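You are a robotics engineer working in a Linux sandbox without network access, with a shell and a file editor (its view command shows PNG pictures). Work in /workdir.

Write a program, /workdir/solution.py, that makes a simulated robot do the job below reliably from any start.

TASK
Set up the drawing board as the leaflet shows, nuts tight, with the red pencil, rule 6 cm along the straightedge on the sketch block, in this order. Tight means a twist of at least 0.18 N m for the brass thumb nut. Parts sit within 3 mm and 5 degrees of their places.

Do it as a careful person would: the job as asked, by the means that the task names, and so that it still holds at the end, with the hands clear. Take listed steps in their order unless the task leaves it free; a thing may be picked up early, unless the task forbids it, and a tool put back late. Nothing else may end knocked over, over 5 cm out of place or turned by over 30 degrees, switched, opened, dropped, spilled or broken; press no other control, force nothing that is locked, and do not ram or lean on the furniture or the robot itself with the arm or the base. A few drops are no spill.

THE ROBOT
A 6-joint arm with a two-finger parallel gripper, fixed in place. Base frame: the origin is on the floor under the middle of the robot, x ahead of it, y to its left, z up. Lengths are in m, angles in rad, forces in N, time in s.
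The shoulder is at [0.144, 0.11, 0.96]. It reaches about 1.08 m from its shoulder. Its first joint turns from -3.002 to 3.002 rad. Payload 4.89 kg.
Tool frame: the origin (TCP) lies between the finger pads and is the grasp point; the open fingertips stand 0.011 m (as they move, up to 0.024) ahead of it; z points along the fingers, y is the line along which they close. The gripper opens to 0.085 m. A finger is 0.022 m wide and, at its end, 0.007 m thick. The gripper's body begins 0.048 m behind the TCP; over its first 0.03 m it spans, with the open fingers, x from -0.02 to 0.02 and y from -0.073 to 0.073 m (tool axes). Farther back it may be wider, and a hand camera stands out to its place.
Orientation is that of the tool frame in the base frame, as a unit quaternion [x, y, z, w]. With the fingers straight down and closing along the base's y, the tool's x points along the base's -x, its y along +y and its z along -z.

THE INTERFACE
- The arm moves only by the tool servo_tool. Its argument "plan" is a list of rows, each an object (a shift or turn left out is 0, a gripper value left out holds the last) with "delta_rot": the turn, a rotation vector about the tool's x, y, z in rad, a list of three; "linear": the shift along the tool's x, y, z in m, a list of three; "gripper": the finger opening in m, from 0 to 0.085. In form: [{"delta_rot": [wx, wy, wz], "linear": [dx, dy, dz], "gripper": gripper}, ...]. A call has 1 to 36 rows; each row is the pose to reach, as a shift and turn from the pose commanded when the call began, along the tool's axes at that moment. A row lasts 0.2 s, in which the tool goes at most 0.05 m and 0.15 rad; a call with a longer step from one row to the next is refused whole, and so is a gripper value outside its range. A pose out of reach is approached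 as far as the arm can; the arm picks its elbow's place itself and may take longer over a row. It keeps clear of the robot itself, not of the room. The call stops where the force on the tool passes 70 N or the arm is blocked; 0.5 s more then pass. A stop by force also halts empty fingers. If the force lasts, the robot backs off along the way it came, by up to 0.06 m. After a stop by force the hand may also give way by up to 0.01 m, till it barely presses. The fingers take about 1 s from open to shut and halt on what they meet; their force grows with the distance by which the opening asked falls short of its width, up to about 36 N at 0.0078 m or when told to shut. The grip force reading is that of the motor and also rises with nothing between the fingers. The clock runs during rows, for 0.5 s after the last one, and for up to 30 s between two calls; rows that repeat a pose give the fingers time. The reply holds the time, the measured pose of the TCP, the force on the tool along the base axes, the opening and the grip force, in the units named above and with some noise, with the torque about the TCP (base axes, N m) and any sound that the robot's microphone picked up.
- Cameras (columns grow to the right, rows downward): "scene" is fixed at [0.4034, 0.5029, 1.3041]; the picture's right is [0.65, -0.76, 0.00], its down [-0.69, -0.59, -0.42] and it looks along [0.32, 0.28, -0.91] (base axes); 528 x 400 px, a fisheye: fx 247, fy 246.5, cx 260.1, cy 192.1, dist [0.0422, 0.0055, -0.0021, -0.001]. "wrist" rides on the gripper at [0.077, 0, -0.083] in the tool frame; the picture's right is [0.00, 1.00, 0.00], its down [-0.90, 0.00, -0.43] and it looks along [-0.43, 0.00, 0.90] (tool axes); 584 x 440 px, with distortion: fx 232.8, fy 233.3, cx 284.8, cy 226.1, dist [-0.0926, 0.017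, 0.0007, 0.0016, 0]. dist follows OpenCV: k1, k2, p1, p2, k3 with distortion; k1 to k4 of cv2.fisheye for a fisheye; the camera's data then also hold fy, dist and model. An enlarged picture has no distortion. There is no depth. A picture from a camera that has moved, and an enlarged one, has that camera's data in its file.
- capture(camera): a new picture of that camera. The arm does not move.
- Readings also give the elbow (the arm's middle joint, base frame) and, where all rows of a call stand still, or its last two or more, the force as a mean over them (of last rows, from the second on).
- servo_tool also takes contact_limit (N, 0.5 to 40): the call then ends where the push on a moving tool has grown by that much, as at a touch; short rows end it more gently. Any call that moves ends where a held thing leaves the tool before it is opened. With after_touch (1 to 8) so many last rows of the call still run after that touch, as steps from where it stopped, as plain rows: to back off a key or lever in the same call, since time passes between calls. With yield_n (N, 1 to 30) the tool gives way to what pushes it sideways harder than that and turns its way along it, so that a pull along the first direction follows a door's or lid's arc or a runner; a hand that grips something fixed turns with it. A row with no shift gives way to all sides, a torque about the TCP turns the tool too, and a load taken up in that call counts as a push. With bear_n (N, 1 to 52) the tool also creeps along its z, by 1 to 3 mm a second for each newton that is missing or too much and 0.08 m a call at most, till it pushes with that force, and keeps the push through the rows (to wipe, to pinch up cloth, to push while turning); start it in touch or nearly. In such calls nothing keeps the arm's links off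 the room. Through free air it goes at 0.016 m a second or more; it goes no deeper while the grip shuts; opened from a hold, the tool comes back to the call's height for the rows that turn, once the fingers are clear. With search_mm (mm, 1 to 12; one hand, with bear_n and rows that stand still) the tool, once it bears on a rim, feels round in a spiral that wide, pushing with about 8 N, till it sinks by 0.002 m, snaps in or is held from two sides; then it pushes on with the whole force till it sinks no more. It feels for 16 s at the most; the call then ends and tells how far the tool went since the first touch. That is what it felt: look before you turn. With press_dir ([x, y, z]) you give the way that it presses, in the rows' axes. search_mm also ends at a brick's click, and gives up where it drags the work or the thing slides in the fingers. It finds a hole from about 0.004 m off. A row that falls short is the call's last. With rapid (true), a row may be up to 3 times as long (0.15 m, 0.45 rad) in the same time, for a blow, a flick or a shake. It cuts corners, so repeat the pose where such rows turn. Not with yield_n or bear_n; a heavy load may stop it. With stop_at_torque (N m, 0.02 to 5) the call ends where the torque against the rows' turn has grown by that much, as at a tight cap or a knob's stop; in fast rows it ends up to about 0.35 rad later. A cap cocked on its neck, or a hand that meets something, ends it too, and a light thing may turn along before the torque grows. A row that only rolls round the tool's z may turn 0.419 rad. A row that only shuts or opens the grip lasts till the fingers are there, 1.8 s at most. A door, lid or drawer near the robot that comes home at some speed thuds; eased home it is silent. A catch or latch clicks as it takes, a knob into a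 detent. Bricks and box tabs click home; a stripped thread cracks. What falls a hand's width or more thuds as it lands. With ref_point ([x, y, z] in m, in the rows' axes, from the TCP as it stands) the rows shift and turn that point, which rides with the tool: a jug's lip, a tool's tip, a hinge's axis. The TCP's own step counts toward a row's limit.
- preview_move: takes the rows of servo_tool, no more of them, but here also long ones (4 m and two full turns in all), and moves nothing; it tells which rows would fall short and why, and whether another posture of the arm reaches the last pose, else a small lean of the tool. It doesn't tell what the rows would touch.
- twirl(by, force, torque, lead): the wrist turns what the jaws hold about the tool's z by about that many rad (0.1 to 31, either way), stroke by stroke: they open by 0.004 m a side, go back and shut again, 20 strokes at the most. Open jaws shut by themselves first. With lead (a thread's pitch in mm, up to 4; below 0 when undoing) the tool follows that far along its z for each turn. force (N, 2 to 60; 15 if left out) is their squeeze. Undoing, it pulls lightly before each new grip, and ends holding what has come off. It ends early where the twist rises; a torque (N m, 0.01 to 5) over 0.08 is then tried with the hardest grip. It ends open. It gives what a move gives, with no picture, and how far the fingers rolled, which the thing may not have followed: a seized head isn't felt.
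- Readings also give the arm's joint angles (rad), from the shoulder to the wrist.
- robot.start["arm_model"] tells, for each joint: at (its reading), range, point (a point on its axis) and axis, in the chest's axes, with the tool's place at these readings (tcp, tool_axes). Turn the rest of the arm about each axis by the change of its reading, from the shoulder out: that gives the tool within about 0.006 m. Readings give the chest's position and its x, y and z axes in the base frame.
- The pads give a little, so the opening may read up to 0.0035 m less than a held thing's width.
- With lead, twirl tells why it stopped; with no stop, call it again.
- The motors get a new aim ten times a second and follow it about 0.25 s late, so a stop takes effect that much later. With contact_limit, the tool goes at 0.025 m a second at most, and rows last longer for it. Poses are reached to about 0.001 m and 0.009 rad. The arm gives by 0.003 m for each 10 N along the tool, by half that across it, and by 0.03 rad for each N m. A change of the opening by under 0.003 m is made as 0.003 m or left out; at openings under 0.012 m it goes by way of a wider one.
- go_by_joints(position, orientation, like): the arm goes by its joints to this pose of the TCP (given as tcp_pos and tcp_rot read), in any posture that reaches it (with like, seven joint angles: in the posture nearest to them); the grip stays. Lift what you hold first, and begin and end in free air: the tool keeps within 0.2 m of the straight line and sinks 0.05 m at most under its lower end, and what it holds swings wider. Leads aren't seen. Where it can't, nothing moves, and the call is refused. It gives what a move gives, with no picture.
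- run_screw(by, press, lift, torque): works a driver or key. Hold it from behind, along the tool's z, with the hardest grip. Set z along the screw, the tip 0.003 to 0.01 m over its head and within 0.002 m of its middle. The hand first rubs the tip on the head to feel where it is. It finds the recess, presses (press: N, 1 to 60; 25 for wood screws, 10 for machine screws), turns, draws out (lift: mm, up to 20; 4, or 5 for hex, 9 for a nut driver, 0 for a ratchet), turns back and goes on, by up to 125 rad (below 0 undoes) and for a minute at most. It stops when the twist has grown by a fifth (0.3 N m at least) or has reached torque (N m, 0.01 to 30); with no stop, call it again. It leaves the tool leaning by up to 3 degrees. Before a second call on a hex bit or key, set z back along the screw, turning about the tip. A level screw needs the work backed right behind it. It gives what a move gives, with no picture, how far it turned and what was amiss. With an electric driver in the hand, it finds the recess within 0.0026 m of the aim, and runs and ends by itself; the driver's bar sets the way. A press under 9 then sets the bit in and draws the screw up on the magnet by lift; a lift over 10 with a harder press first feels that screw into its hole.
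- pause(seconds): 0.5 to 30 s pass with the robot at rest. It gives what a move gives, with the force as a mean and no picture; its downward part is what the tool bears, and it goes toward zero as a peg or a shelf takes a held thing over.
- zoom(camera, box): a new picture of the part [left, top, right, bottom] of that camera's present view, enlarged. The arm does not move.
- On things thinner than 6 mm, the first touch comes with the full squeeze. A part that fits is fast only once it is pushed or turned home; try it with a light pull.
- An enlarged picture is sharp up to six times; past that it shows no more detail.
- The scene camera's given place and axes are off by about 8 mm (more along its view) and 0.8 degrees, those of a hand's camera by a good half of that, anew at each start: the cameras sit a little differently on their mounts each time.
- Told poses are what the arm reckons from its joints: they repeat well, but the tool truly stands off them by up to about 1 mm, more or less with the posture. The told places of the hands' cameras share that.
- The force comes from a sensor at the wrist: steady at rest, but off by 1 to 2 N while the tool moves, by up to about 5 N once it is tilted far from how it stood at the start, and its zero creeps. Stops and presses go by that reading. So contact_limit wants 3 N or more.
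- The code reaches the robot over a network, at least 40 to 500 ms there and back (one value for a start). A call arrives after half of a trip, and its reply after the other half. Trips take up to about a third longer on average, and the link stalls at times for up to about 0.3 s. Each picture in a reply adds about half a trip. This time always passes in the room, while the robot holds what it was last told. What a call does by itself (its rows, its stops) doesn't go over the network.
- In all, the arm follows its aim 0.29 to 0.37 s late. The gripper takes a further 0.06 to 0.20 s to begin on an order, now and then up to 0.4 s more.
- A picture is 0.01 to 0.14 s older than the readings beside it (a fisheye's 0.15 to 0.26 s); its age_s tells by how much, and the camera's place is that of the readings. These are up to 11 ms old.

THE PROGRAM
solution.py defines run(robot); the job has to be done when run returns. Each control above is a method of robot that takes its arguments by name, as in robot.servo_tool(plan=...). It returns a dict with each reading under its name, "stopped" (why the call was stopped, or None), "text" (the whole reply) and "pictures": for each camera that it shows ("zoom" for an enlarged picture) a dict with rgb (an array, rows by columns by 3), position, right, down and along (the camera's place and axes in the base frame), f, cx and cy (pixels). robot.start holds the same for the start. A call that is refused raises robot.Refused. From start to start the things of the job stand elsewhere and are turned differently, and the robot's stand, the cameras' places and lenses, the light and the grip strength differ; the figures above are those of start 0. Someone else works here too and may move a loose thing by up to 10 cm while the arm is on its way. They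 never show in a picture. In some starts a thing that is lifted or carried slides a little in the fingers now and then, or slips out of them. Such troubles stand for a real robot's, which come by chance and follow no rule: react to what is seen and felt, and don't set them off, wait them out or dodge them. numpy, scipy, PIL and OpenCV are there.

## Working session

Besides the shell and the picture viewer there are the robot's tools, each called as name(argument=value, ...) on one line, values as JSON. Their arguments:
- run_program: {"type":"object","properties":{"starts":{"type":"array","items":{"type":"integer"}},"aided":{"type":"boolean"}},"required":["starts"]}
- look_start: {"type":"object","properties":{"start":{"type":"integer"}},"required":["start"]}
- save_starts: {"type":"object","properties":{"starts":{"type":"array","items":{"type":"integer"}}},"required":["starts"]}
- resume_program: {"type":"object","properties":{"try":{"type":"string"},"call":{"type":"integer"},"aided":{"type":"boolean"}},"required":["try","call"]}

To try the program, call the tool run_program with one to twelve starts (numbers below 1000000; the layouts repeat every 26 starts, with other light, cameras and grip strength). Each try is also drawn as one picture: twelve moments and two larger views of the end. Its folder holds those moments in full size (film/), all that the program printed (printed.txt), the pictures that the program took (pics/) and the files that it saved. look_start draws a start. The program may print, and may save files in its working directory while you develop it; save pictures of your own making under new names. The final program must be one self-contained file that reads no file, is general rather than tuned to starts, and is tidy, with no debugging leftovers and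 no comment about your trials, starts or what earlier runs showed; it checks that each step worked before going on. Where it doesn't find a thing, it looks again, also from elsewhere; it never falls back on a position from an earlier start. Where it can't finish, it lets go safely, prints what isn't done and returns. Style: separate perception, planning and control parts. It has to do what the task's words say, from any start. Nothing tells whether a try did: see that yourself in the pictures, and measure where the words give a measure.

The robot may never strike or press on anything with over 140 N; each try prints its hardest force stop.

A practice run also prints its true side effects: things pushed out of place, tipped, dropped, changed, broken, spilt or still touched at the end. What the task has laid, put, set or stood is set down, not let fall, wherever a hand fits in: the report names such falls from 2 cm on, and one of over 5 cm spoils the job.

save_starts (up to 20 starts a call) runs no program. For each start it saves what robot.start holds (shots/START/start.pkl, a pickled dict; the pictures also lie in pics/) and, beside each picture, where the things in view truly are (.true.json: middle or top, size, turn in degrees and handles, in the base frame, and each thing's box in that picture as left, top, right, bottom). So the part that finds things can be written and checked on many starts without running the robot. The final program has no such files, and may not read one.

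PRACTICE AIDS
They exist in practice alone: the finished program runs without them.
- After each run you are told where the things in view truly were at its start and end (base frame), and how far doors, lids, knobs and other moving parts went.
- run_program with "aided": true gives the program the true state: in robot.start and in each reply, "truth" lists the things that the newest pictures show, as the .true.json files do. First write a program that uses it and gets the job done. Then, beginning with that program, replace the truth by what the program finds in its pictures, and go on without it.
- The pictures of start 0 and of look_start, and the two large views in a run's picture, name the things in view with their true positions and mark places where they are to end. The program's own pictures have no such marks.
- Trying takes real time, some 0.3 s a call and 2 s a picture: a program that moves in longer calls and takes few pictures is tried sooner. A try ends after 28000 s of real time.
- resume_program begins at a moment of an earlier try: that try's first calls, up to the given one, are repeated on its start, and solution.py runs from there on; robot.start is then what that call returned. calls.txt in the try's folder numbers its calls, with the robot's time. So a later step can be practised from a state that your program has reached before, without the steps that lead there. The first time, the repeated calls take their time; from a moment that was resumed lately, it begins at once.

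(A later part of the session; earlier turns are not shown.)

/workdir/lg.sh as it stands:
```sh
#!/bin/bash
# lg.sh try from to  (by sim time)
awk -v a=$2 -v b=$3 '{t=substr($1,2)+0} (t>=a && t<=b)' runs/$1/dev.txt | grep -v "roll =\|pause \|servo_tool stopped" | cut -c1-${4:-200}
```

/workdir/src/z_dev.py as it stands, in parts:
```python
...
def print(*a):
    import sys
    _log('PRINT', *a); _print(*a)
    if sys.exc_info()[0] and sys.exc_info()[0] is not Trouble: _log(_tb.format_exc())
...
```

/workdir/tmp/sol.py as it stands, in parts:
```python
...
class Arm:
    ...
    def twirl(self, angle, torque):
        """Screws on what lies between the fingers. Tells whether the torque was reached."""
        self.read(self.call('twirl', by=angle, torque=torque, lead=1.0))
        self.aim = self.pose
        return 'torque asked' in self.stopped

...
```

```bash
cd /workdir && head -250 src/f_job.py
```

```text
# ======================================================================================
# The job
# ======================================================================================

# A part's pose on the board, how far above that it meets what guides it, and how far off it may lie.
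Place = collections.namedtuple('Place', 'at entry slack')

BLOCK_PLACE = Place(pose((STUD_X, 0, 0)), STUD_HEIGHT, 0.003)
NUT_PLACES = [Place(pose((STUD_X, s * STUD_OFFSET, STUD_HEIGHT - 0.005)), 0.005, 0.006) for s in SIDES]
STRAIGHTEDGE_PLACE = Place(pose((0, 0, PAPER_HEIGHT)), 0, 0.002)
PEG_PLACES = [Place(pose((0, s * LUG_OFFSET, PAPER_HEIGHT + LUG_HEIGHT - PIN_LENGTH)), PIN_LENGTH, 0.003)
              for s in SIDES]

NUDGES = [np.zeros(3)] + [rot(UP * (2 * np.pi * k / count + radius * 500)) @ EX * radius
                          for radius, count in ((0.0012, 5), (0.0023, 8)) for k in range(count)]
SURVEY = [(x, y) for x in (-0.06, 0.11) for y in (-0.32, -0.12, 0.1, 0.3)]
OUTSKIRTS = [(0.03, -0.45), (-0.14, -0.22), (-0.14, 0), (-0.14, 0.22), (0.03, 0.45), (0.03, 0)]
LINE, TORQUE, ATTEMPTS = 0.06, 0.3, 12
MISHAPS = (Trouble, ValueError, cv2.error)


def details(thing):
    """The groups of points that are worth a close-up each."""
    pieces = thing.shape.pieces
    groups = [p.corners for p in pieces[2:4]] if thing.shape is STRAIGHTEDGE else [
        pieces[0].corners if thing.shape is BLOCK else thing.shape.corners]
    return [apply(thing.at, corners) for corners in groups]


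class Job:
    def __init__(self, robot):
        self.arm = Arm(robot)
        self.scene = self.planner = self.source = None
        self.ruled = False

    # ---- Finding things ----

    def find_rings(self):
        """Looks round from above for the board's red rings. Gives the point between them."""
        height = self.arm.reach.base[2] + 0.12
        self.arm.go(self.arm.reach.drawn_in(shifted(self.arm.aim, UP * max(0, height - self.arm.aim[2, 3]))))
        for radius, bearing in itertools.product((0.58, 0.72), (0.45, 0.1, 0.8, -0.3, -0.7)):
            self.arm.go(pose(rot(UP * bearing) @ (radius, 0, height), tool_turn(0)))
            view = self.arm.look()
            found = ring_pair(view)
            if found:
                return np.mean([view.on_level(outline, found[1]).mean(0) for outline in found[0]], axis=0)
        raise Trouble('the board is not to be seen')

    def find_board(self):
        """Looks at the rings with the hand turned and tilted, which tells the camera's seat as well."""
        middle, views = self.find_rings(), []
        for yaw, tilt, offset in ((0, (0, 0, 0), (-0.05, 0, 0.3)), (0, (0, -0.4, 0), (-0.13, 0, 0.26)),
                                  (0, (0, 0.3, 0), (0, 0, 0.28)), (0, (0.35, 0, 0), (-0.03, -0.09, 0.27)),
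                                  (0, (-0.35, 0, 0), (-0.03, 0.09, 0.27)), (1.5, (0, 0, 0), (0, -0.03, 0.28)),
                                  (-1.5, (0, 0, 0), (0, 0.03, 0.28))):
            turn = tool_turn(yaw, tilt)
            self.arm.go(self.arm.reach.drawn_in(pose(middle + offset - turn @ self.arm.mount[:3, 3], turn)))
            views.append(self.arm.look())
        board, scatter = calibrate(self.arm.eye, views)
        if scatter > 0.0006:
            self.arm.eye.seat = np.eye(4)
            raise Trouble('the views of the board do not agree')
        balance(self.arm.eye, views, board)
        board = max((board @ level_pose((0, 0, 0), yaw) for yaw in (0, np.pi)),
                    key=lambda at: support(views, Thing(BOARD, at)))
        self.scene = Scene(board)
        self.planner = Planner(self.arm.reach, self.scene)
        return True

    def travel(self, tool):
        arm = self.arm
        way = arm.way(*self.planner.route(arm.aim, tool, arm.opening, arm.load))
        arm.run(self.planner.lowered(way, arm.opening, arm.load) if arm.load else way)

    def look_from(self, tool):
        """A wide picture, with empty fingers spread out of the way."""
        self.travel(tool)
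        if not self.arm.load and self.arm.opening < 0.08:
            self.arm.grip(0.085)
        return self.arm.look()

    def views_from(self, spots):
        """Wide pictures from above these spots of the board's plane, taken in a short round."""
        eyes = [apply(self.scene.board, (x, y, 0.29)) for x, y in spots]
        turn, views = tool_turn(heading(self.scene.board)), []
        while eyes:
            eye = eyes.pop(int(np.argmin([np.linalg.norm(e - self.arm.pose[:3, 3]) for e in eyes])))
            views.append(self.look_from(self.arm.reach.drawn_in(pose(eye - turn @ self.arm.mount[:3, 3], turn))))
        return views

    def close_ups(self, groups, thing=None):
        """Enlarged pictures of groups of points from three sides, and a wide one from each."""
        stands, close, wide = self.planner.stands(self.arm.mount, np.vstack(groups), thing), [], []
        while stands:
            wide.append(self.look_from(stands.pop(int(np.argmin([np.linalg.norm(T - self.arm.pose) for T in stands])))))
            close += [self.arm.zoom(points) for points in groups]
        return close, wide

    def survey(self, shapes, near=None):
        """Looks for things, first round a point and then farther and farther off, till none is lacking."""
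        spots, views = SURVEY, []
        if near is not None:
            spots = sorted(SURVEY, key=lambda spot: np.linalg.norm(apply(self.scene.board, (*spot, 0)) - near))
        for batch in ([spots] if near is None else [spots[:4], spots[4:]]) + [OUTSKIRTS]:
            views += self.views_from(batch)
            for spot, kinds in self.scene.update(views, shapes)[:5]:
                if self.scene.lacks(kinds):
                    self.scene.update(self.close_ups([spot + box(*[plus_minus(0.035)] * 3)])[0], kinds)
            if not self.scene.lacks(shapes):
                return

    def examine(self, thing):
        """Measures a thing closely, and the board with it if it lies there."""
        close, wide = self.close_ups(details(thing), thing)
        if np.linalg.norm(thing.middle - self.scene.board[:3, 3]) < 0.15:
            self.follow_board(wide)
        return self.scene.measure(thing, close, wide)

    def follow_board(self, views):
        """Keeps the board's pose up to date; looks for it anew if it is not where it was."""
        held = [self.arm.held] if self.arm.load else []
        if self.scene.track_board(views, held):
            return True
        for view in self.views_from([(-0.05, 0)]):
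            found = ring_pair(view)
            if found:
                a, b = (view.on_level(outline, self.scene.board[2, 3]).mean(0) for outline in found[0])
                yaw = heading(self.scene.board)
                yaw += wrap(2 * (np.arctan2(*(a - b)[1::-1]) - np.pi / 2 - yaw)) / 2
                self.scene.move_board(level_pose((a + b) / 2, yaw))
            self.scene.track_board([view], [self.arm.held] if self.arm.load else [])
        return False

    def regard_load(self):
        """Looks at how the thing sits in the fingers now."""
        held, tool = self.arm.held, self.arm.pose
        framed = slipped(held, tool) if held.shape is PENCIL else [held]
        view = self.arm.zoom(np.vstack([thing.corners for thing in framed]))
        self.arm.load = in_hand(view, held, self.scene.all(KIT)).moved(inverse(tool))

    # ---- Taking and putting ----

    def take(self, thing, plan):
        arm, others = self.arm, self.scene.without(thing)
        thing.at = squared_up(thing)
        if abs(arm.opening - plan.opening) > 0.002:
            arm.grip(plan.opening)
        self.travel(backed(thing.at @ plan.grasp, HOVER))
        seen, share = fit([arm.zoom(thing.corners)], thing, others, 0.004, (0.001, 0.001, 0.0002), (0.002, 0.002, 0.02))
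        if share < 0.35:
            raise Trouble(f'the {thing.shape.name} is not where it was')
        if not thing.shape.is_round:
            thing.at = seen.at
        thing.at = shifted(thing.at, seen.middle - thing.middle)
        tool = thing.at @ plan.grasp
        arm.settle(backed(tool, HOVER - 0.005), (0, 0, HOVER))
        way = tool[:3, 2]
        if arm.touch(way * ((tool[:3, 3] - arm.pose[:3, 3]) @ way), 5, 0.005):
            raise Trouble(f'the fingers met something on the way to the {thing.shape.name}')
        arm.grip(0)
        if abs(arm.opening - thing.width(tool)) > 0.003:
            raise Trouble(f'the fingers missed the {thing.shape.name}')
        load = thing.moved(inverse(arm.pose))
        across = load.at[:3, :3] @ plan.grasp[:3, 1]
        point = apply(load.at, plan.grasp[:3, 3] + plan.grasp[:3, 2] * 0.015)
        arm.load = load.moved(pose(point * (1, 0, 1), swing(across, EY)) @ pose(-point))
        self.scene.things, self.source = others, thing.at
        arm.go(self.planner.lift(arm.aim, arm.load))

    def rake(self, thing, tool, stroke):
        """Presses lightly on a thing's top and rolls it along."""
        arm = self.arm
        arm.grip(0)
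        self.travel(backed(tool, HOVER))
        arm.settle(backed(tool, 0.035), (0, 0, HOVER))
        if arm.touch(-UP * 0.04, 3, 0.002) and abs(arm.pose[2, 3] - tool[2, 3]) < 0.003:
            arm.bear([shifted(arm.aim, stroke * part) for part in np.linspace(-0.3, 1.1, 22).clip(0, 1)], 4)
            thing.at = shifted(thing.at, stroke / 2)
        arm.go(backed(arm.aim, HOVER))

    def tool_for(self, at):
        return at @ inverse(self.arm.load.at)

    def carry(self, at):
        self.travel(self.tool_for(at))
        self.regard_load()

    def sink(self, at, slack, press=True, search=False):
        """Lowers the load to a pose, feeling round where it catches; with press, till it bears there."""
        arm = self.arm

        def above():
            return arm.held.at[2, 3] - at[2, 3]

        for k, nudge in enumerate(NUDGES):
            arm.settle(self.tool_for(shifted(at, nudge + UP * above())), arm.load.at[:3, 3])
            met = arm.touch(-UP * (above() + (max(0.006, 1.5 * slack) if press else 0)), 4)
            if met and above() > slack and search and k % 6 == 0:
                arm.feel_for_hole()
            if met and above() > slack:
                self.regard_load()
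            if above() < slack and (met or not press):
                return
            arm.go(shifted(arm.aim, UP * 0.0035))
        raise Trouble(f'the {arm.load.shape.name} does not go home')

    def put(self, goal, entry, mouth=None):
        """Sets the load down at a pose; entry is how deep it goes into what guides it, mouth where it enters."""
        first = goal if mouth is None else pose(np.r_[mouth[:2], goal[2, 3]], goal[:3, :3])
        self.arm.go(self.tool_for(shifted(first, UP * (entry + 0.006))))
        if mouth is not None:
            self.sink(shifted(first, UP * (entry - 0.007)), 0.002, press=False)
        slack = 0.002 if entry < 0.01 else 0.004 if entry < 0.04 else 0.012
        self.sink(goal, slack, search=entry > 0.003 and self.arm.load.shape in (NUT, PEG))
        self.release()

    def park(self, goal):
        """Carries the load to a rest and sets it down there."""
        entry = max(0, self.scene.floor_under(goal[:3, 3] + UP * HOLDER_HEIGHT) - goal[2, 3])
        self.carry(shifted(goal, UP * (entry + 0.015)))
        self.put(goal, entry)

    def release(self):
        arm, thing = self.arm, self.arm.held
        arm.load = None
        arm.grip(thing.width(arm.pose) + 0.012)
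        self.scene.things.append(thing)
        arm.touch(-arm.pose[:3, 2] * 0.03, 8, 0.005)
        arm.go(arm.reach.drawn_in(backed(arm.aim, 0.03)))

    def set_aside(self, skip=0):
        """Sets the load down where it is safe: at a rest, passing over the first few, or else where it came from."""
        load = self.arm.load
        for goals in itertools.chain(itertools.islice(self.planner.rests(self.arm.held), skip, None), [[self.source]]):
            _, goal = self.planner.best_goal(load.shape, inverse(load.at), goals, self.planner.obstacles())
            if goal is not None:
                return self.park(goal)
        raise Trouble(f'there is no room for the {load.shape.name}')

    def recover(self):
        """Gets the hand empty and clear after a mishap."""
        arm = self.arm

        def set_aside(skip=0):
            arm.touch(UP * 0.03, 8, 0.005)
            self.set_aside(skip)
```

```bash
cd /workdir && tail -n +251 src/f_job.py
```

```text
        def set_down():
            arm.touch(-UP * 0.25, 4, 0.003)
            self.release()

        def back_off():
            arm.grip(min(0.085, arm.opening + 0.008))
            arm.touch(-arm.pose[:3, 2] * 0.04, 15, 0.005)
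            arm.go(arm.reach.drawn_in(shifted(arm.aim, UP * max(0, self.planner.travel_height - arm.aim[2, 3]))))

        for action in (set_aside, lambda: set_aside(1), set_down, back_off):
            try:
                if self.scene and (arm.load or action is back_off):
                    action()
            except MISHAPS as mishap:
                print(f'While clearing up: {mishap}.')

    def insist(self, step, *args):
        """Tries a step till it tells that it is done, clearing up after each mishap."""
        blocked = 0
        for _ in range(ATTEMPTS):
            try:
                if step(*args):
                    return
            except MISHAPS as mishap:
                print(f'Mishap: {mishap}.')
                self.recover()
                blocked += isinstance(mishap, Blocked)
                if blocked == 3:
                    raise Impasse(mishap) from None
        raise Impasse('it failed again and again')

    def locate(self, shape):
        """Looks anew for the loose things of a shape, and for what may stand near them."""
        near = (self.scene.loose(shape) or self.scene.things)[0].middle
        self.survey({shape} | ({NUT, PEG, PENCIL} if shape.is_round else set()) | ({KIT} if shape is PENCIL else set()),
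                    near)

    def fetch(self, shape, goals, tried):
        """Takes a loose thing in a grasp that suits one of the goals, and gives that goal.

        Where there is no such grasp, it sets the thing down better or rakes it free, and gives None.
        """
        loose = sorted(self.scene.loose(shape), key=lambda thing: np.linalg.norm(thing.middle - goals[0][:3, 3]))
        if not loose:
            raise Blocked(f'no {shape.name} is to be seen')
        for thing in loose:
            self.examine(thing)
            plan = self.planner.transfer(thing, self.planner.stages(thing, goals), tried)
            if plan:
                tried.append(squared_up(thing) @ plan.grasp)
                self.take(thing, plan)
                return plan.goal if any(plan.goal is goal for goal in goals) else self.park(plan.goal)
        raking = self.planner.raking(loose[0]) if shape.is_round else None
        if not raking:
            raise Blocked(f'the hand does not get at the {shape.name}')
        return self.rake(loose[0], *raking)

    def seated(self, shape, place):
        """The thing that sits at a place, as a close look shows, or None."""
        for thing in self.scene.all(shape):
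            if np.linalg.norm(thing.at[:3, 3] - apply(self.scene.board, place.at[:3, 3])) < 0.012:
                self.examine(thing)
                off = inverse(self.scene.board @ place.at) @ thing.at
                askew = 0 if shape.is_round else abs(np.sin(heading(off))) * np.abs(shape.corners[:, 1]).max()
                aside = np.linalg.norm(off[:2, 3]) + askew
                thing.fitted = aside < place.slack and off[2, 3] < 0.0025 and lean(off) < 0.07
                if thing.fitted:
                    return thing
        return None

    def sight_lug(self, goal):
        """Looks past the held peg at the lug over a goal. Gives its middle, and how far off that seems to lie."""
        ruler = self.scene.one(STRAIGHTEDGE)
        lug = min(details(ruler), key=lambda corners: np.linalg.norm(corners.mean(0) - goal[:3, 3]))
        seen, share = fit([self.arm.zoom(lug)], ruler, [self.arm.held], 0.003, (0.002, 0.002, 0.0001), 0.0002)
        off = (seen.middle - ruler.middle) * (1, 1, 0) * (share > 0.5)
        return lug.mean(0) + off, off

    def fit_part(self, shape, place, tried):
        """Gives the part that is seen to sit at a place; if there is none, puts one there and gives None."""
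        thing = self.seated(shape, place)
        if not thing:
            self.locate(shape)
            thing = self.seated(shape, place)
        if thing:
            return thing
        goal = self.scene.board @ place.at
        if shape is STRAIGHTEDGE and self.scene.one(shape).at[:3, 0] @ goal[:3, 0] < 0:
            goal = goal @ level_pose((0, 0, 0), np.pi)
        goal = self.fetch(shape, spun(goal) if shape.is_round else [goal], tried)
        if goal is not None:
            on_board = inverse(self.scene.board) @ goal
            self.carry(shifted(goal, UP * (place.entry + (0.016 if place.entry else 0.03))))
            if not self.follow_board([self.arm.look()]):
                self.carry(shifted(self.scene.board @ on_board, UP * (place.entry + 0.016)))
            goal, mouth = self.scene.board @ on_board, None
            if shape is PEG:
                mouth, off = self.sight_lug(goal)
                goal = shifted(goal, off)
            self.put(goal, place.entry, mouth)
        return None

    # ---- The steps ----

    def look_over_kit(self):
        self.survey({KIT, BLOCK, STRAIGHTEDGE, PENCIL, NUT, PEG})
        return self.scene.one(KIT) and self.scene.one(PENCIL)

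    def screw_on(self, place, tried):
        """Sets a nut on its stud, runs it down in long strokes and turns it home with a set torque."""
        nut = self.fit_part(NUT, place, tried)
        if not nut:
            return False
        arm, stroke = self.arm, 5.3
        seat = apply(self.scene.board, (*place.at[:2, 3], SPINE_HEIGHT))
        tool = pose(seat + UP * (0.007 + fingertip(NUT.width)), tool_turn(0))
        tool[:3, :3] = tool_turn(arm.reach.bearing(tool) + stroke / 2)
        arm.grip(NUT.width + 0.012)
        self.travel(backed(tool, 0.03))
        arm.settle(backed(tool, 0.025), (0, 0, 0.04))
        if arm.touch(UP * (tool[2, 3] - arm.pose[2, 3]), 5, 0.005):
            raise Trouble('the fingers met something on the way to the nut')
        for _ in range(int((nut.at[2, 3] - seat[2] - 0.001) / 0.0008)):
            arm.grip(0)
            free = arm.roll(stroke, stop_at_torque=TORQUE / 2)
            arm.grip(NUT.width + 0.008)
            arm.roll(arm.reach.yaw(arm.aim) - arm.reach.yaw(tool))
            if not free:
                break
        arm.roll(stroke / 2)
        tight = any(arm.twirl(15, TORQUE) for _ in range(4))
        arm.grip(NUT.width + 0.012)
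        arm.go(backed(arm.aim, 0.04))
        nut.at = shifted(nut.at, seat - nut.at[:3, 3])
        self.examine(nut)
        return tight and nut.at[2, 3] - seat[2] < 0.002 and lean(nut.at) < 0.1

    def push_in_peg(self, place, tried):
        """Puts a peg through a lug. As long as no peg holds the straightedge, that is laid again if need be."""
        if not any(peg.fitted or np.linalg.norm(peg.at[:3, 3] - apply(self.scene.board, place.at[:3, 3])) < 0.004
                   for peg in self.scene.all(PEG)):
            self.insist(self.fit_part, STRAIGHTEDGE, STRAIGHTEDGE_PLACE, [])
        else:
            self.inspect_straightedge()
        return self.fit_part(PEG, place, tried)

    def inspect_straightedge(self):
        if self.scene.lacks([STRAIGHTEDGE]):
            self.locate(STRAIGHTEDGE)
        ruler = self.scene.one(STRAIGHTEDGE)
        self.examine(ruler)
        ruler.fitted = True
        return ruler

    def rule_line(self, tried):
        """Rules a line along the plate's edge that is away from the spine, unless a long enough one is seen there."""
        arm, ruler, board = self.arm, self.inspect_straightedge(), self.scene.board
        yaw = heading(board) + wrap(2 * (heading(ruler.at) - heading(board))) / 2
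        edge = level_pose(np.r_[ruler.at[:2, 3], board[2, 3] + PAPER_HEIGHT], yaw) @ pose((-PLATE_HALF_WIDTH, 0, 0))
        if self.ruled:
            strip = apply(edge, box([0], plus_minus(0.06), [0]))
            self.look_from(self.planner.stand(arm.mount, apply(edge, (-0.1, 0, 0.25)), strip))
            drawn = line_length(arm.zoom(strip), edge)
            print(f'The line measures {drawn * 100:.1f} cm.')
            if drawn >= LINE:
                return True
        length = LINE + 0.0028
        starts = spun(edge @ pose((-0.0045, -length / 2, 0)))
        self.locate(PENCIL)
        self.insist(self.return_pencil, [])
        if self.fetch(PENCIL, starts[::6], tried) is not None:
            start = min(starts, key=lambda at: self.planner.ruling_cost(self.tool_for(at), edge))
            self.carry(shifted(start, UP * 0.02))
            arm.settle(self.tool_for(shifted(start, UP * 0.008)), arm.load.at[:3, 3])
            arm.rule(edge[:3, 0], edge[:3, 1] * length)
            self.ruled = True
            self.set_aside()
        return False

    def return_pencil(self, tried):
        """Sees to it that the pencil stands in its holder."""
        if self.scene.lacks([PENCIL]):
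            self.locate(PENCIL)
        pencil = self.scene.one(PENCIL)
        self.examine(pencil)
        if lean(pencil.at) < 0.1 and np.linalg.norm(pencil.at[:3, 3] - self.scene.holder[:3, 3]) < 0.01:
            return True
        if self.fetch(PENCIL, spun(self.scene.holder), tried) is not None:
            self.set_aside()
        return False

    def run(self):
        steps = [('finding the board', self.find_board),
                 ('looking over the kit', self.look_over_kit),
                 ('the sketch block on the studs', self.fit_part, BLOCK, BLOCK_PLACE, []),
                 ('the first thumb nut tight', self.screw_on, NUT_PLACES[0], []),
                 ('the second thumb nut tight', self.screw_on, NUT_PLACES[1], []),
                 ('the straightedge over the ringed holes', self.fit_part, STRAIGHTEDGE, STRAIGHTEDGE_PLACE, []),
                 ('the first peg through its lug', self.push_in_peg, PEG_PLACES[0], []),
                 ('the second peg through its lug', self.push_in_peg, PEG_PLACES[1], []),
                 ('the ruled line', self.rule_line, []),
                 ('the pencil back in its holder', self.return_pencil, [])]
        for k, (_, *step) in enumerate(steps):
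            try:
                self.insist(*step)
            except Impasse as impasse:
                print(f'Stopped: {impasse}. Not done: {"; ".join(name for name, *_ in steps[k:])}.')
                return
        print('The board is set up and the line is ruled.')


def run(robot):
    Job(robot).run()
```

```bash
cd /workdir && cat runs/023_start55/printed.txt | cut -c1-200; ./lg.sh 023_start55 440 900 200 | head -90
```

```text
Mishap: forced drop.
Mishap: the thumb nut left the fingers.
Mishap: forced drop.
Mishap: the peg left the fingers.
Mishap: the peg left the fingers.
Mishap: forced drop.
Mishap: forced drop.
The line measures 2.2 cm.
The line measures 6.2 cm.
The board is set up and the line is ruled.
[452 c208 p82] touch = False [0.6731 0.0985 0.7726]
[455 c210 p82] take = thumb nut [ -41.5 -236.9   -6.9] lean 90.9 yaw -179.9 s0.91 w 0.0253 load [-1.4465  0.     28.5325]
[476 c214 p83] regard s0.64 shift [0.0284 0.187  1.5392] turn [-0.   0.8  0. ]
[476 c215 p84] track_board = True [0.6944 0.3396 0.7594] yaw -0.07 s0.71
[482 c218 p84] touch = True thumb nut [105.1  55.5  24.7] lean 0.2 yaw 75.1
[500 c219 p84]    servo_tool  [0.7946, 0.372, 0.7977] F [-1.12, -0.07, 5.89] M [0.17, 0.0, 0.15] w 0.0253 {}
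[504 c221 p84] touch = False [0.796  0.3507 0.8149]
[506 c222 p84] fit_part = False
[506 c222 p84] screw_on = False
[506 c222 p84] screw_on > 
[506 c222 p84] fit_part > 
[521 c232 p90] track_board = True [0.6898 0.3378 0.7593] yaw 0.27 s0.75
[521 c232 p90] examine = thumb nut [104.8  55.1  21.6] lean 0.0 yaw 75.8 s0.87
[521 c232 p90] fit_part = True
[536 c237 p90] touch = False [0.795  0.3935 0.8055]
[658 c259 p90]    twirl  [0.7939, 0.3935, 0.8038] F [0.08, -0.32, 0.38] M [0.05, -0.01, -0.01] w 0.0384 {'fingers rolled': 14.277}
[719 c260 p90]    twirl  [0.7944, 0.3924, 0.8037] F [-0.23, -0.35, 0.78] M [0.1, 0.0, -0.02] w 0.038 {'fingers rolled': 11.345}
[783 c261 p90]    twirl  [0.7941, 0.3936, 0.8021] F [-0.4, -1.07, -0.09] M [0.14, -0.04, -0.02] w 0.0396 {'fingers rolled': 8.622}
[838 c262 p90]    twirl the twist at the wrist rose to the torque asked for [0.7942, 0.3935, 0.8016] F [-0.26, -0.54, 0.43] M [0.06, -0.03, -0.02] w 0.0389 {'fingers rolled': 4.747}
[851 c274 p96] track_board = True [0.6896 0.3382 0.7593] yaw 0.35 s0.75
[851 c274 p96] examine = thumb nut [104.9  55.   15.8] lean 0.0 yaw 72.9 s0.90
[851 c274 p96] screw_on = True
[851 c274 p96] screw_on > 
[851 c274 p96] fit_part > 
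[865 c282 p100] survey = red pencil [ 140.4 -219.   -15.2] lean 2.0 yaw -0.7; peg [  67.  -170.   -19.5] lean 0.8 yaw -0.9; thumb nut [ 132.8 -308.3  -27.4] lean 10.9 yaw -0.9; peg [ -35.9 -183.   -20
[876 c291 p106] examine = thumb nut [ 132.9 -307.3  -27. ] lean 16.4 yaw -4.7 s0.93
[876 c291 p106] take > slope 24>8 open 0.040 yaw -91>15 grasp [ 2.4411  0.     27.5418]
[892 c296 p107] touch = False [0.825  0.022  0.7579]
[895 c298 p107] take = thumb nut [ 133.2 -307.3  -27. ] lean 16.4 yaw -91.2 s0.88 w 0.026 load [-1.5282  0.     27.3283]
```

```bash
cd /workdir && ./lg.sh 023_start55 2740 3090 200 | head -90; cat t24.py
```

```text
[2763 c963 p409] regard s0.67 shift [0.3711 0.4528 0.5102] turn [0.  0.3 0. ]
[2780 c967 p409] touch = True red pencil [ 142.1 -218.2  -15.3] lean 0.0 yaw 105.0
[2784 c969 p409] touch = False [0.8419 0.0754 0.8536]
[2785 c970 p409] return_pencil = False
[2785 c970 p409] return_pencil > 
[2802 c980 p415] examine = red pencil [ 141.2 -218.5  -15.4] lean 1.8 yaw 109.4 s0.79
[2802 c980 p415] return_pencil = True
[2812 c989 p421] examine = red pencil [ 141.  -218.2  -15.4] lean 1.7 yaw 103.3 s0.77
[2812 c989 p421] take > slope 2>0 open 0.025 yaw 30>30 grasp [  0.    0.  107.2]
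[2822 c994 p422] touch = False [0.8307 0.1231 0.851 ]
[2826 c996 p422] take = red pencil [ 140.6 -217.8  -15.4] lean 1.7 yaw 0.0 s0.9 w 0.0115 load [ -0.1358   0.     107.249 ]
[2834 c998 p423] regard s0.46 shift [0.5798 0.4542 0.2808] turn [-0.   0.3 -0. ]
[2841 c1002 p423] touch = True red pencil [-25.5 -31.8   5.5] lean 0.2 yaw -74.9
[2868 c1023 p423]    servo_tool  [0.6691, 0.3064, 0.8721] F [-2.52, 0.54, 3.31] M [-0.16, 0.09, -0.01] w 0.0115 {}
[2876 c1024 p423]    servo_tool  [0.6704, 0.3686, 0.8722] F [-1.75, -1.06, 3.9] M [-0.24, 0.35, -0.02] w 0.0113 {}
[2877 c1025 p423] park > red pencil [ 141.3 -217.8  -15.4] lean 0.0 yaw -29.8
[2887 c1028 p424] regard s0.66 shift [ 1.194   0.4201 -1.1571] turn [-0.   0.6  0. ]
[2904 c1032 p424] touch = True red pencil [ 141.8 -217.5  -14.3] lean 0.2 yaw -29.6
[2908 c1034 p424] touch = False [0.8299 0.1192 0.8818]
[2909 c1035 p424] rule_line = False
[2909 c1035 p424] rule_line > 
[2922 c1048 p433] track_board = True [0.6896 0.3381 0.7593] yaw -0.08 s0.68
[2922 c1048 p433] examine = straightedge [0.8 0.7 5. ] lean 0.0 yaw -179.8 s0.70
[2926 c1051 p435] PRINT The line measures 2.2 cm.
[2939 c1059 p439] survey = red pencil [ 141.6 -217.4  -14.3] lean 0.2 yaw -29.6
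[2939 c1059 p439] return_pencil > 
[2950 c1068 p445] examine = red pencil [ 141.4 -218.5  -15.4] lean 1.2 yaw -31.1 s0.77
[2950 c1068 p445] return_pencil = True
[2959 c1077 p451] examine = red pencil [ 140.7 -218.   -15.4] lean 1.4 yaw -16.9 s0.80
[2959 c1077 p451] take > slope 1>0 open 0.025 yaw -45>45 grasp [  0.    0.  107.2]
[2973 c1084 p452] touch = False [0.8338 0.1197 0.851 ]
[2977 c1086 p452] take = red pencil [ 141.2 -217.7  -15.4] lean 1.4 yaw 0.1 s0.92 w 0.0108 load [  1.0916  -0.     107.4349]
[2985 c1088 p453] regard s0.42 shift [-0.2804  0.4265  1.0365] turn [-0.  -0.2  0. ]
[2992 c1092 p453] touch = True red pencil [-24.6 -31.    4.8] lean 0.2 yaw 0.2
[3012 c1107 p453]    servo_tool  [0.669, 0.3063, 0.8723] F [0.05, 0.94, 4.33] M [-0.09, 0.38, -0.02] w 0.0108 {}
[3020 c1108 p453]    servo_tool  [0.6696, 0.3693, 0.8724] F [-1.34, -0.67, 5.3] M [-0.26, 0.35, -0.02] w 0.0108 {}
[3021 c1109 p453] park > red pencil [ 141.2 -217.8  -15.4] lean 0.0 yaw 45.2
[3031 c1112 p454] regard s0.96 shift [-0.0606  0.252  -0.0361] turn [-0. -0.  0.]
[3048 c1116 p454] touch = True red pencil [ 141.3 -216.9  -16.4] lean 0.3 yaw 45.1
[3052 c1118 p454] touch = False [0.831  0.1197 0.8811]
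[3053 c1119 p454] rule_line = False
[3053 c1119 p454] rule_line > 
[3066 c1132 p463] track_board = True [0.6896 0.3382 0.7593] yaw -0.11 s0.69
[3066 c1132 p463] examine = straightedge [0.9 1.2 5. ] lean 0.0 yaw -179.8 s0.70
[3070 c1135 p465] PRINT The line measures 6.2 cm.
[3070 c1135 p465] rule_line = True
[3070 c1135 p465] return_pencil > 
[3082 c1144 p471] examine = red pencil [ 140.9 -216.6  -15.4] lean 2.9 yaw 42.6 s0.84
[3082 c1144 p471] return_pencil = True
[3082 c1144 p471] PRINT The board is set up and the line is ruled.
[3082 c1144 p471] END real 3811
from vw import *
import glob,re
ims=[]
for d in sorted(glob.glob(f'runs/{sys.argv[1]}*')):
    ls=[l for l in open(d+'/dev.txt') if 'line measures' in l and ' 0.0 cm' not in l]
    if not ls: continue
    L=log(d[5:])
    for l in ls[-int(sys.argv[2]) if len(sys.argv)>2 else -1:]:
        i=int(re.search(r' p(\d+)\]',l).group(1)); v=view(L,i); T=things(L,i); r=[t for t in T if t.shape is STRAIGHTEDGE][0]; B=T[0].at
        yaw=heading(B)+wrap(2*(heading(r.at)-heading(B)))/2; e=level_pose(np.r_[r.at[:2,3],B[2,3]+PAPER_HEIGHT],yaw)@pose((-PLATE_HALF_WIDTH,0,0))
        a,c=np.arange(-0.045,0.045,0.0001),np.arange(-0.006,0.003,0.0001)
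        im=read_at(v.rgb,v.project(apply(e,box(c,a,[0])).reshape(len(c),len(a),3))).copy(); im[60,::6]=(255,0,0)
        cv2.putText(im,d[14:]+' '+l.split()[-2],(2,16),0,0.5,(255,0,255),1); ims.append(np.pad(im,((0,4),(0,4),(0,0))))
grid(ims,2)
```

```bash
cd /workdir && python3 t24.py 023 2; ./lg.sh 023_start55 900 1700 200 | head -70
```

```text
[921 c303 p108] regard s0.91 shift [-0.1634  0.2439 -0.4515] turn [ 0.  -0.1  0. ]
[921 c304 p109] track_board = True [0.6892 0.3381 0.7593] yaw 0.38 s0.89
[929 c308 p109] touch = True thumb nut [104.9 -54.8  22.6] lean 0.2 yaw 15.0
[932 c310 p109] touch = False [0.8001 0.285  0.8387]
[933 c311 p109] fit_part = False
[933 c311 p109] screw_on = False
[933 c311 p109] screw_on > 
[933 c311 p109] fit_part > 
[945 c321 p115] track_board = True [0.6897 0.3379 0.7593] yaw 0.36 s0.77
[945 c321 p115] examine = thumb nut [104.9 -55.   21.9] lean 0.0 yaw 18.1 s0.92
[945 c321 p115] fit_part = True
[960 c326 p115] touch = False [0.7955 0.2832 0.8063]
[1091 c352 p115]    twirl  [0.794, 0.2841, 0.8047] F [-0.14, -0.05, 0.5] M [0.0, -0.1, -0.01] w 0.0384 {'fingers rolled': 11.711}
[1164 c353 p115]    twirl  [0.7946, 0.2836, 0.8046] F [0.12, -0.42, 0.46] M [0.08, -0.02, -0.02] w 0.0389 {'fingers rolled': 9.023}
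[1244 c354 p115]    twirl  [0.7945, 0.2838, 0.8044] F [0.91, -0.13, 0.3] M [0.01, 0.13, -0.02] w 0.0396 {'fingers rolled': 12.479}
[1310 c355 p115]    twirl  [0.7943, 0.283, 0.8034] F [0.14, 1.37, 0.14] M [-0.22, -0.03, -0.02] w 0.0384 {'fingers rolled': 10.472}
[1326 c367 p121] track_board = True [0.6897 0.3379 0.7593] yaw 0.20 s0.77
[1326 c367 p121] examine = thumb nut [104.7 -55.   15.7] lean 0.0 yaw 18.5 s0.88
[1326 c367 p121] screw_on = False
[1326 c367 p121] screw_on > 
[1326 c367 p121] fit_part > 
[1336 c376 p127] track_board = True [0.6897 0.3381 0.7593] yaw 0.19 s0.77
[1336 c376 p127] examine = thumb nut [104.7 -55.1  16. ] lean 0.0 yaw 19.2 s0.91
[1336 c376 p127] fit_part = True
[1351 c381 p127] touch = False [0.7951 0.2831 0.806 ]
[1431 c383 p127]    twirl  [0.7944, 0.2838, 0.8054] F [0.98, 0.25, -0.08] M [-0.03, 0.09, 0.0] w 0.0396 {'fingers rolled': 11.362}
[1500 c384 p127]    twirl  [0.7942, 0.2826, 0.8042] F [0.14, 0.46, 0.67] M [-0.07, 0.0, -0.02] w 0.0389 {'fingers rolled': 14.992}
[1577 c385 p127]    twirl  [0.794, 0.2827, 0.8042] F [0.14, -0.02, 0.43] M [0.04, -0.01, 0.0] w 0.0396 {'fingers rolled': 10.158}
[1646 c386 p127]    twirl  [0.7941, 0.2824, 0.8024] F [0.7, 0.92, 0.47] M [-0.13, 0.11, -0.02] w 0.0389 {'fingers rolled': 14.992}
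[1662 c398 p133] track_board = True [0.6895 0.3379 0.7593] yaw 0.04 s0.78
[1662 c398 p133] examine = thumb nut [104.8 -54.9  16.4] lean 0.0 yaw 19.3 s0.90
[1662 c398 p133] screw_on = False
[1662 c398 p133] screw_on > 
[1662 c398 p133] fit_part > 
[1672 c407 p139] track_board = True [0.6894 0.3378 0.7593] yaw 0.03 s0.78
[1672 c407 p139] examine = thumb nut [104.8 -55.   16.2] lean 0.0 yaw 19.6 s0.88
[1672 c407 p139] fit_part = True
[1687 c412 p139] touch = False [0.7945 0.2829 0.8058]
```

View /workdir/tmp/v.png

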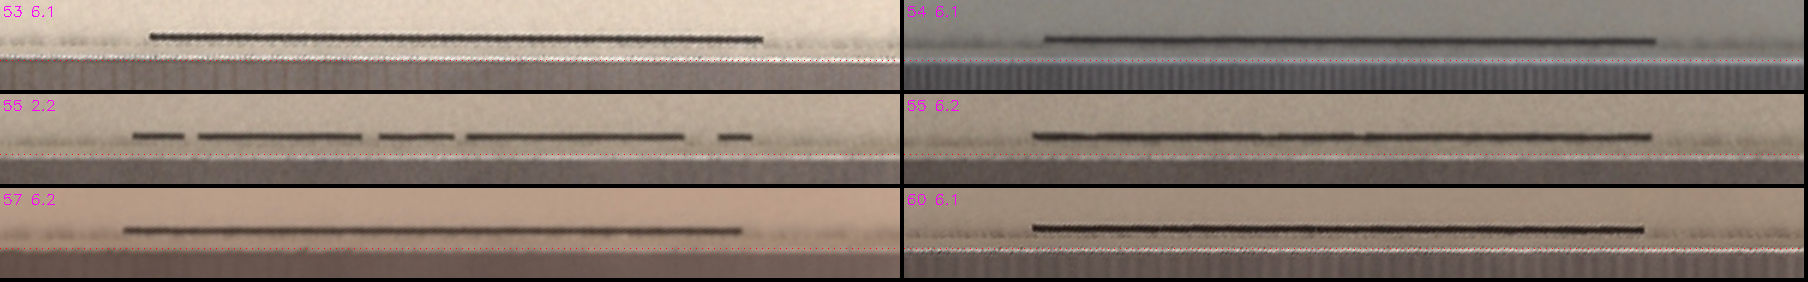

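```bash
cd /workdir && ./lg.sh 023_start55 1680 2100 200 | head -30; grep -h twirl runs/022*/dev.txt runs/023_start5[3467]/dev.txt | cut -c1-200 | head -50
```

```text
[1687 c412 p139] touch = False [0.7945 0.2829 0.8058]
[1758 c414 p139]    twirl  [0.7947, 0.2843, 0.8048] F [0.71, -0.1, 0.75] M [0.05, 0.05, -0.03] w 0.0389 {'fingers rolled': 14.992}
[1837 c415 p139]    twirl the twist at the wrist rose to the torque asked for [0.7937, 0.2825, 0.804] F [1.46, 0.83, 0.86] M [-0.12, 0.2, -0.03] w 0.0391 {'fingers rolled': 12.06}
[1858 c428 p145] track_board = True [0.6894 0.3378 0.7593] yaw -0.03 s0.78
[1858 c428 p145] examine = thumb nut [104.8 -54.9  16.1] lean 0.0 yaw 18.7 s0.91
[1858 c428 p145] screw_on = True
[1858 c428 p145] fit_part > 
[1871 c436 p149] survey = straightedge [183.1   2.5 -11.5] lean 2.5 yaw -179.7
[1882 c448 p158] examine = straightedge [182.8   2.8 -12. ] lean 0.0 yaw 180.0 s0.74
[1882 c448 p158] take > slope 0>0 open 0.028 yaw 90>90 grasp [ 0.      0.     30.1802]
[1896 c453 p159] touch = False [0.8721 0.3399 0.7783]
[1899 c455 p159] take = straightedge [182.4   2.6 -12. ] lean 0.0 yaw -179.9 s0.73 w 0.014 load [-0.38    0.     30.6026]
[1906 c457 p160] regard s0.73 shift [ 0.113   0.0202 -1.3246] turn [ 0.   0.8 -0. ]
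[1906 c458 p161] track_board = True [0.6888 0.3379 0.7593] yaw -0.13 s0.81
[1914 c463 p161] touch = True straightedge [-0.1 -0.1  6.3] lean 0.1 yaw 179.8
[1918 c465 p161] touch = False [0.6891 0.3368 0.8248]
[1919 c466 p161] fit_part = False
[1919 c466 p161] fit_part > 
[1934 c479 p170] track_board = True [0.6893 0.338  0.7593] yaw -0.08 s0.68
[1934 c479 p170] examine = straightedge [-0.2  0.2  5. ] lean 0.0 yaw 179.9 s0.72
[1934 c479 p170] fit_part = True
[1934 c479 p170] push_in_peg > 
[1934 c479 p170] fit_part > 
[1946 c491 p179] track_board = True [0.6894 0.3379 0.7593] yaw -0.08 s0.66
[1946 c491 p179] examine = straightedge [-0.3  0.2  5. ] lean 0.0 yaw 179.9 s0.73
[1946 c491 p179] fit_part = True
[1946 c491 p179] fit_part > 
[1961 c499 p183] survey = red pencil [ 142.3 -217.6  -15.2] lean 2.0 yaw -0.3; peg [  68.5 -169.2  -19.5] lean 0.8 yaw -0.5; peg [ -34.3 -183.   -20.1] lean 1.5 yaw -2.1
[1972 c508 p189] examine = peg [  69.  -168.8  -19.5] lean 0.0 yaw 0.1 s0.91
[1972 c508 p189] take > slope 0>0 open 0.029 yaw 0>30 grasp [ 0.      0.     53.1647]
[323 c153 p54]    twirl the twist at the wrist rose to the torque asked for [0.7996, 0.2948, 0.8031] F [-0.71, 0.63, 0.94] M [-0.09, -0.05, -0.02] w 0.0384 {'fingers rolled': 11.118}
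[534 c240 p79]    twirl the twist at the wrist rose to the torque asked for [0.7988, 0.1851, 0.8052] F [-0.66, 0.68, 1.05] M [-0.09, -0.06, -0.04] w 0.0387 {'fingers rolled': 6.178}
[350 c158 p54]    twirl the twist at the wrist rose to the torque asked for [0.7996, 0.3952, 0.8059] F [-0.02, 0.19, 0.89] M [-0.04, -0.03, 0.0] w 0.0388 {'fingers rolled': 6.161}
[571 c241 p79]    twirl the twist at the wrist rose to the torque asked for [0.7993, 0.2854, 0.8054] F [0.38, 0.04, 1.23] M [-0.01, 0.09, 0.01] w 0.0388 {'fingers rolled': 11.572}
[389 c155 p54]    twirl it turns too hard, or the strokes slip, at about 0.26 N m [0.7008, 0.3944, 0.8052] F [0.49, 0.2, 0.01] M [-0.02, 0.08, 0.03] w 0.0387 {'fingers rolled': 9.058}
[418 c156 p54]    twirl the twist at the wrist rose to the torque asked for [0.7004, 0.3943, 0.8052] F [0.57, 0.41, -0.05] M [-0.08, 0.07, 0.0] w 0.0387 {'fingers rolled': 3.124}
[682 c243 p79]    twirl  [0.7012, 0.2839, 0.8053] F [0.52, 0.28, -0.44] M [-0.06, 0.11, 0.01] w 0.0393 {'fingers rolled': 13.422}
[750 c244 p79]    twirl the twist at the wrist rose to the torque asked for [0.7008, 0.284, 0.8053] F [0.06, 0.3, -0.63] M [-0.03, 0.01, 0.0] w 0.0393 {'fingers rolled': 9.512}
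[351 c153 p54]    twirl the twist at the wrist rose to the torque asked for [0.7008, 0.3451, 0.8062] F [-0.03, -0.32, 0.31] M [0.06, 0.01, 0.0] w 0.0384 {'fingers rolled': 6.091}
[565 c238 p79]    twirl the twist at the wrist rose to the torque asked for [0.7007, 0.2352, 0.8047] F [-0.45, 0.33, 0.03] M [-0.03, -0.05, 0.0] w 0.0392 {'fingers rolled': 11.03}
[346 c151 p54]    twirl the twist at the wrist rose to the torque asked for [0.7502, 0.3942, 0.8059] F [0.26, -0.4, -0.12] M [0.07, 0.03, -0.01] w 0.0384 {'fingers rolled': 11.013}
[578 c235 p79]    twirl the twist at the wrist rose to the torque asked for [0.7489, 0.2836, 0.8045] F [-0.14, -0.17, 0.02] M [0.04, -0.05, -0.01] w 0.0396 {'fingers rolled': 11.013}
[419 c153 p54]    twirl the twist at the wrist rose to the torque asked for [0.6998, 0.345, 0.8049] F [-0.46, 0.43, 0.11] M [-0.07, -0.06, 0.0] w 0.0384 {'fingers rolled': 7.034}
[664 c236 p79]    twirl the twist at the wrist rose to the torque asked for [0.6998, 0.2344, 0.8057] F [0.14, 0.21, 0.39] M [-0.03, 0.04, 0.0] w 0.0384 {'fingers rolled': 11.083}
[318 c154 p54]    twirl the twist at the wrist rose to the torque asked for [0.6999, 0.4455, 0.8068] F [0.98, -0.02, 0.45] M [-0.01, 0.1, 0.02] w 0.0391 {'fingers rolled': 6.178}
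[544 c245 p79]    twirl the twist at the wrist rose to the torque asked for [0.7003, 0.3353, 0.8059] F [0.99, 0.39, 0.61] M [-0.05, 0.14, 0.01] w 0.0384 {'fingers rolled': 6.091}
[618 c256 p89]    twirl the twist at the wrist rose to the torque asked for [0.7991, 0.296, 0.8053] F [-0.3, -0.3, -0.39] M [0.06, -0.06, 0.01] w 0.0388 {'fingers rolled': 14.382}
[856 c341 p114]    twirl the twist at the wrist rose to the torque asked for [0.7998, 0.1858, 0.8055] F [-0.59, 0.13, -0.81] M [-0.01, -0.05, 0.01] w 0.0392 {'fingers rolled': 12.654}
[407 c191 p65]    twirl the twist at the wrist rose to the torque asked for [0.6508, 0.3936, 0.8056] F [0.12, 0.33, -0.17] M [-0.07, -0.03, 0.0] w 0.0393 {'fingers rolled': 6.196}
[630 c279 p90]    twirl the twist at the wrist rose to the torque asked for [0.6505, 0.2833, 0.8063] F [0.2, 0.09, -0.43] M [0.01, -0.05, -0.01] w 0.0393 {'fingers rolled': 6.196}
[462 c191 p71]    twirl the twist at the wrist rose to the torque asked for [0.7994, 0.3443, 0.8039] F [-0.35, 0.16, -0.28] M [-0.04, -0.05, 0.01] w 0.0396 {'fingers rolled': 11.589}
[476 c224 p82]    twirl the twist at the wrist rose to the torque asked for [0.8011, 0.2955, 0.8052] F [0.82, 0.74, 0.6] M [-0.07, 0.11, 0.03] w 0.0396 {'fingers rolled': 7.121}
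[683 c313 p107]    twirl the twist at the wrist rose to the torque asked for [0.8006, 0.1849, 0.8059] F [0.66, 0.1, 0.01] M [0.01, 0.12, 0.02] w 0.0385 {'fingers rolled': 6.109}
```

```bash
cd /workdir && cat lg.sh; grep -n "roll =" runs/023_start55/dev.txt | head -40 | cut -c1-150; ls runs/023_start55; sed -n 320,360p runs/023_start55/calls.txt | cut -c1-220
```

```text
#!/bin/bash
# lg.sh try from to  (by sim time)
awk -v a=$2 -v b=$3 '{t=substr($1,2)+0} (t>=a && t<=b)' runs/$1/dev.txt | grep -v "roll =\|pause \|servo_tool stopped" | cut -c1-${4:-200}
78:[541 c239 p90] roll = 5.3 True M [0.02, -0.03, 0.04]
79:[546 c241 p90] roll = -5.3 True M [0.07, -0.02, 0.0]
80:[552 c243 p90] roll = 5.3 True M [0.09, 0.1, 0.0]
81:[558 c245 p90] roll = -5.3 True M [0.03, 0.06, 0.01]
82:[564 c247 p90] roll = 5.3 True M [0.0, 0.03, -0.02]
83:[569 c249 p90] roll = -5.3 True M [0.11, 0.03, 0.01]
84:[575 c251 p90] roll = 5.3 True M [0.14, 0.04, -0.01]
85:[581 c253 p90] roll = -5.3 True M [0.02, 0.03, 0.0]
86:[587 c255 p90] roll = 5.3 True M [0.0, 0.01, -0.03]
87:[593 c257 p90] roll = -5.3 True M [0.0, 0.01, 0.02]
88:[595 c258 p90] roll = 2.6 True M [0.03, -0.03, -0.01]
116:[965 c328 p115] roll = 5.3 True M [0.07, 0.05, 0.02]
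117:[970 c330 p115] roll = -5.3 True M [0.09, 0.0, -0.01]
118:[975 c332 p115] roll = 5.3 True M [0.05, 0.08, -0.02]
119:[981 c334 p115] roll = -5.3 True M [-0.03, 0.1, -0.01]
120:[987 c336 p115] roll = 5.3 True M [0.07, 0.18, 0.01]
121:[992 c338 p115] roll = -5.3 True M [0.02, 0.05, 0.01]
122:[996 c340 p115] roll = 5.3 True M [0.04, -0.03, 0.03]
123:[1001 c342 p115] roll = -5.3 True M [0.09, 0.03, 0.0]
124:[1007 c344 p115] roll = 5.3 True M [0.06, -0.01, -0.01]
125:[1013 c346 p115] roll = -5.3 True M [-0.04, 0.07, -0.02]
126:[1018 c348 p115] roll = 5.3 True M [0.1, -0.13, 0.02]
127:[1023 c350 p115] roll = -5.3 True M [-0.01, 0.06, 0.0]
128:[1025 c351 p115] roll = 2.6 True M [0.04, -0.01, -0.01]
142:[1354 c382 p127] roll = 2.6 True M [0.0, -0.01, -0.01]
156:[1690 c413 p139] roll = 2.6 True M [0.0, -0.03, -0.02]
calls.txt
dev.txt
film
film.png
log.pkl
pics
printed.txt
solution.py
320 944.8 s capture
321 945.0 s zoom
322 947.6 s servo_tool
323 955.6 s servo_tool
324 956.6 s servo_tool
325 957.8 s servo_tool
326 959.8 s servo_tool
327 961.1 s servo_tool
328 964.7 s servo_tool
329 965.9 s servo_tool
330 969.5 s servo_tool
331 970.9 s servo_tool
332 975.3 s servo_tool
333 977.6 s servo_tool
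334 981.2 s servo_tool
335 983.0 s servo_tool
336 986.7 s servo_tool
337 987.9 s servo_tool
338 991.5 s servo_tool
339 992.9 s servo_tool
340 996.5 s servo_tool
341 997.7 s servo_tool
342 1001.3 s servo_tool
343 1002.6 s servo_tool
344 1007.1 s servo_tool
345 1009.2 s servo_tool
346 1012.9 s servo_tool
347 1014.3 s servo_tool
348 1017.9 s servo_tool
349 1019.0 s servo_tool
350 1022.6 s servo_tool
351 1024.8 s servo_tool
352 1090.6 s twirl
353 1163.9 s twirl
354 1244.1 s twirl
355 1310.2 s twirl
356 1311.2 s servo_tool
357 1312.6 s servo_tool
358 1317.7 s servo_tool
359 1319.3 s servo_tool
360 1319.5 s capture
```

```bash
cd /workdir && python3 st.py 023_start55 | head -20; cat st.py; grep -n "twirl" runs/0{19,20,21}*/dev.txt | grep -v "torque asked" | cut -c1-220 | head -20
```

```text
023_start55 [(34, 'fit_part'), (77, 'fit_part'), (88, 'screw_on'), (88, 'fit_part'), (120, 'screw_on'), (120, 'fit_part'), (150, 'screw_on'), (150, 'fit_part'), (184, 'screw_on'), (184, 'fit_part'), (222, 'screw_on'), (222, 'fit_part'), (274, 'screw_on'), (274, 'fit_part'), (311, 'screw_on'), (311, 'fit_part'), (367, 'screw_on'), (367, 'fit_part'), (398, 'screw_on'), (398, 'fit_part'), (428, 'fit_part'), (466, 'fit_part'), (479, 'push_in_peg'), (479, 'fit_part'), (491, 'fit_part'), (521, 'push_in_peg'), (521, 'fit_part'), (534, 'fit_part'), (569, 'push_in_peg'), (569, 'fit_part'), (582, 'fit_part'), (628, 'push_in_peg'), (641, 'fit_part'), (650, 'push_in_peg'), (662, 'fit_part'), (692, 'push_in_peg'), (705, 'fit_part'), (733, 'push_in_peg'), (747, 'fit_part'), (795, 'push_in_peg'), (808, 'fit_part'), (817, 'rule_line'), (837, 'return_pencil'), (868, 'rule_line'), (889, 'return_pencil'), (924, 'return_pencil'), (970, 'return_pencil'), (1035, 'rule_line'), (1059, 'return_pencil'), (1119, 'rule_line'),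 (1135, 'return_pencil')]
import pickle,sys
for t in sys.argv[1:]:
    L=pickle.load(open(f'/workdir/runs/{t}/log.pkl','rb')); print(t,[(c,n) for c,n,d in L['states']])grep: runs/019*/dev.txt: No such file or directory
grep: runs/020*/dev.txt: No such file or directory
```

```bash
cd /workdir && cp solution.py tmp/sol_prev.py && cat > solution.py <<'E'
import numpy as np
def run(robot):
    def show(tag,o): print(tag,'t',o['time'],'Mz',o['ft_torque'],'w',o['grip_width'],'g',o.get('grasp_force'),o.get('fingers rolled'),(o['stopped'] or '')[:90])
    def roll(a,**k):
        return robot.servo_tool(plan=[dict(delta_rot=[0,0,float(p)]) for p in np.linspace(0,a,int(abs(a)/0.4)+2)[1:]],**k)
    grip=lambda w: robot.servo_tool(plan=[dict(gripper=w)])
    o=robot.pause(seconds=1); show('base',o); print(o['text'])
    show('grip',grip(0.0)); show('roll',roll(2.6)); grip(0.034); roll(-5.3); show('grip',grip(0.0)); show('roll',roll(2.8))
    for k in range(12):
        o=roll(0.2); p=robot.pause(seconds=0.5); print(k,o['ft_torque'],p['ft_torque'],p['grasp_force'])
    grip(0.034); show('open',roll(-2.6))
    o=robot.twirl(by=5,torque=0.3,lead=1.0,force=60); show('tw60',o); print(o['text'])
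    o=robot.twirl(by=5,torque=0.3,lead=1.0); show('tw15',o)
    o=robot.twirl(by=5,torque=0.25,lead=1.0,force=60); show('tw60 .25',o)
    o=robot.twirl(by=5,torque=0.22,lead=1.0,force=60); show('tw60 .22',o)
    o=robot.twirl(by=5,torque=0.22,lead=1.0); show('tw15 .22',o)
E
```

```text
(no output)
```

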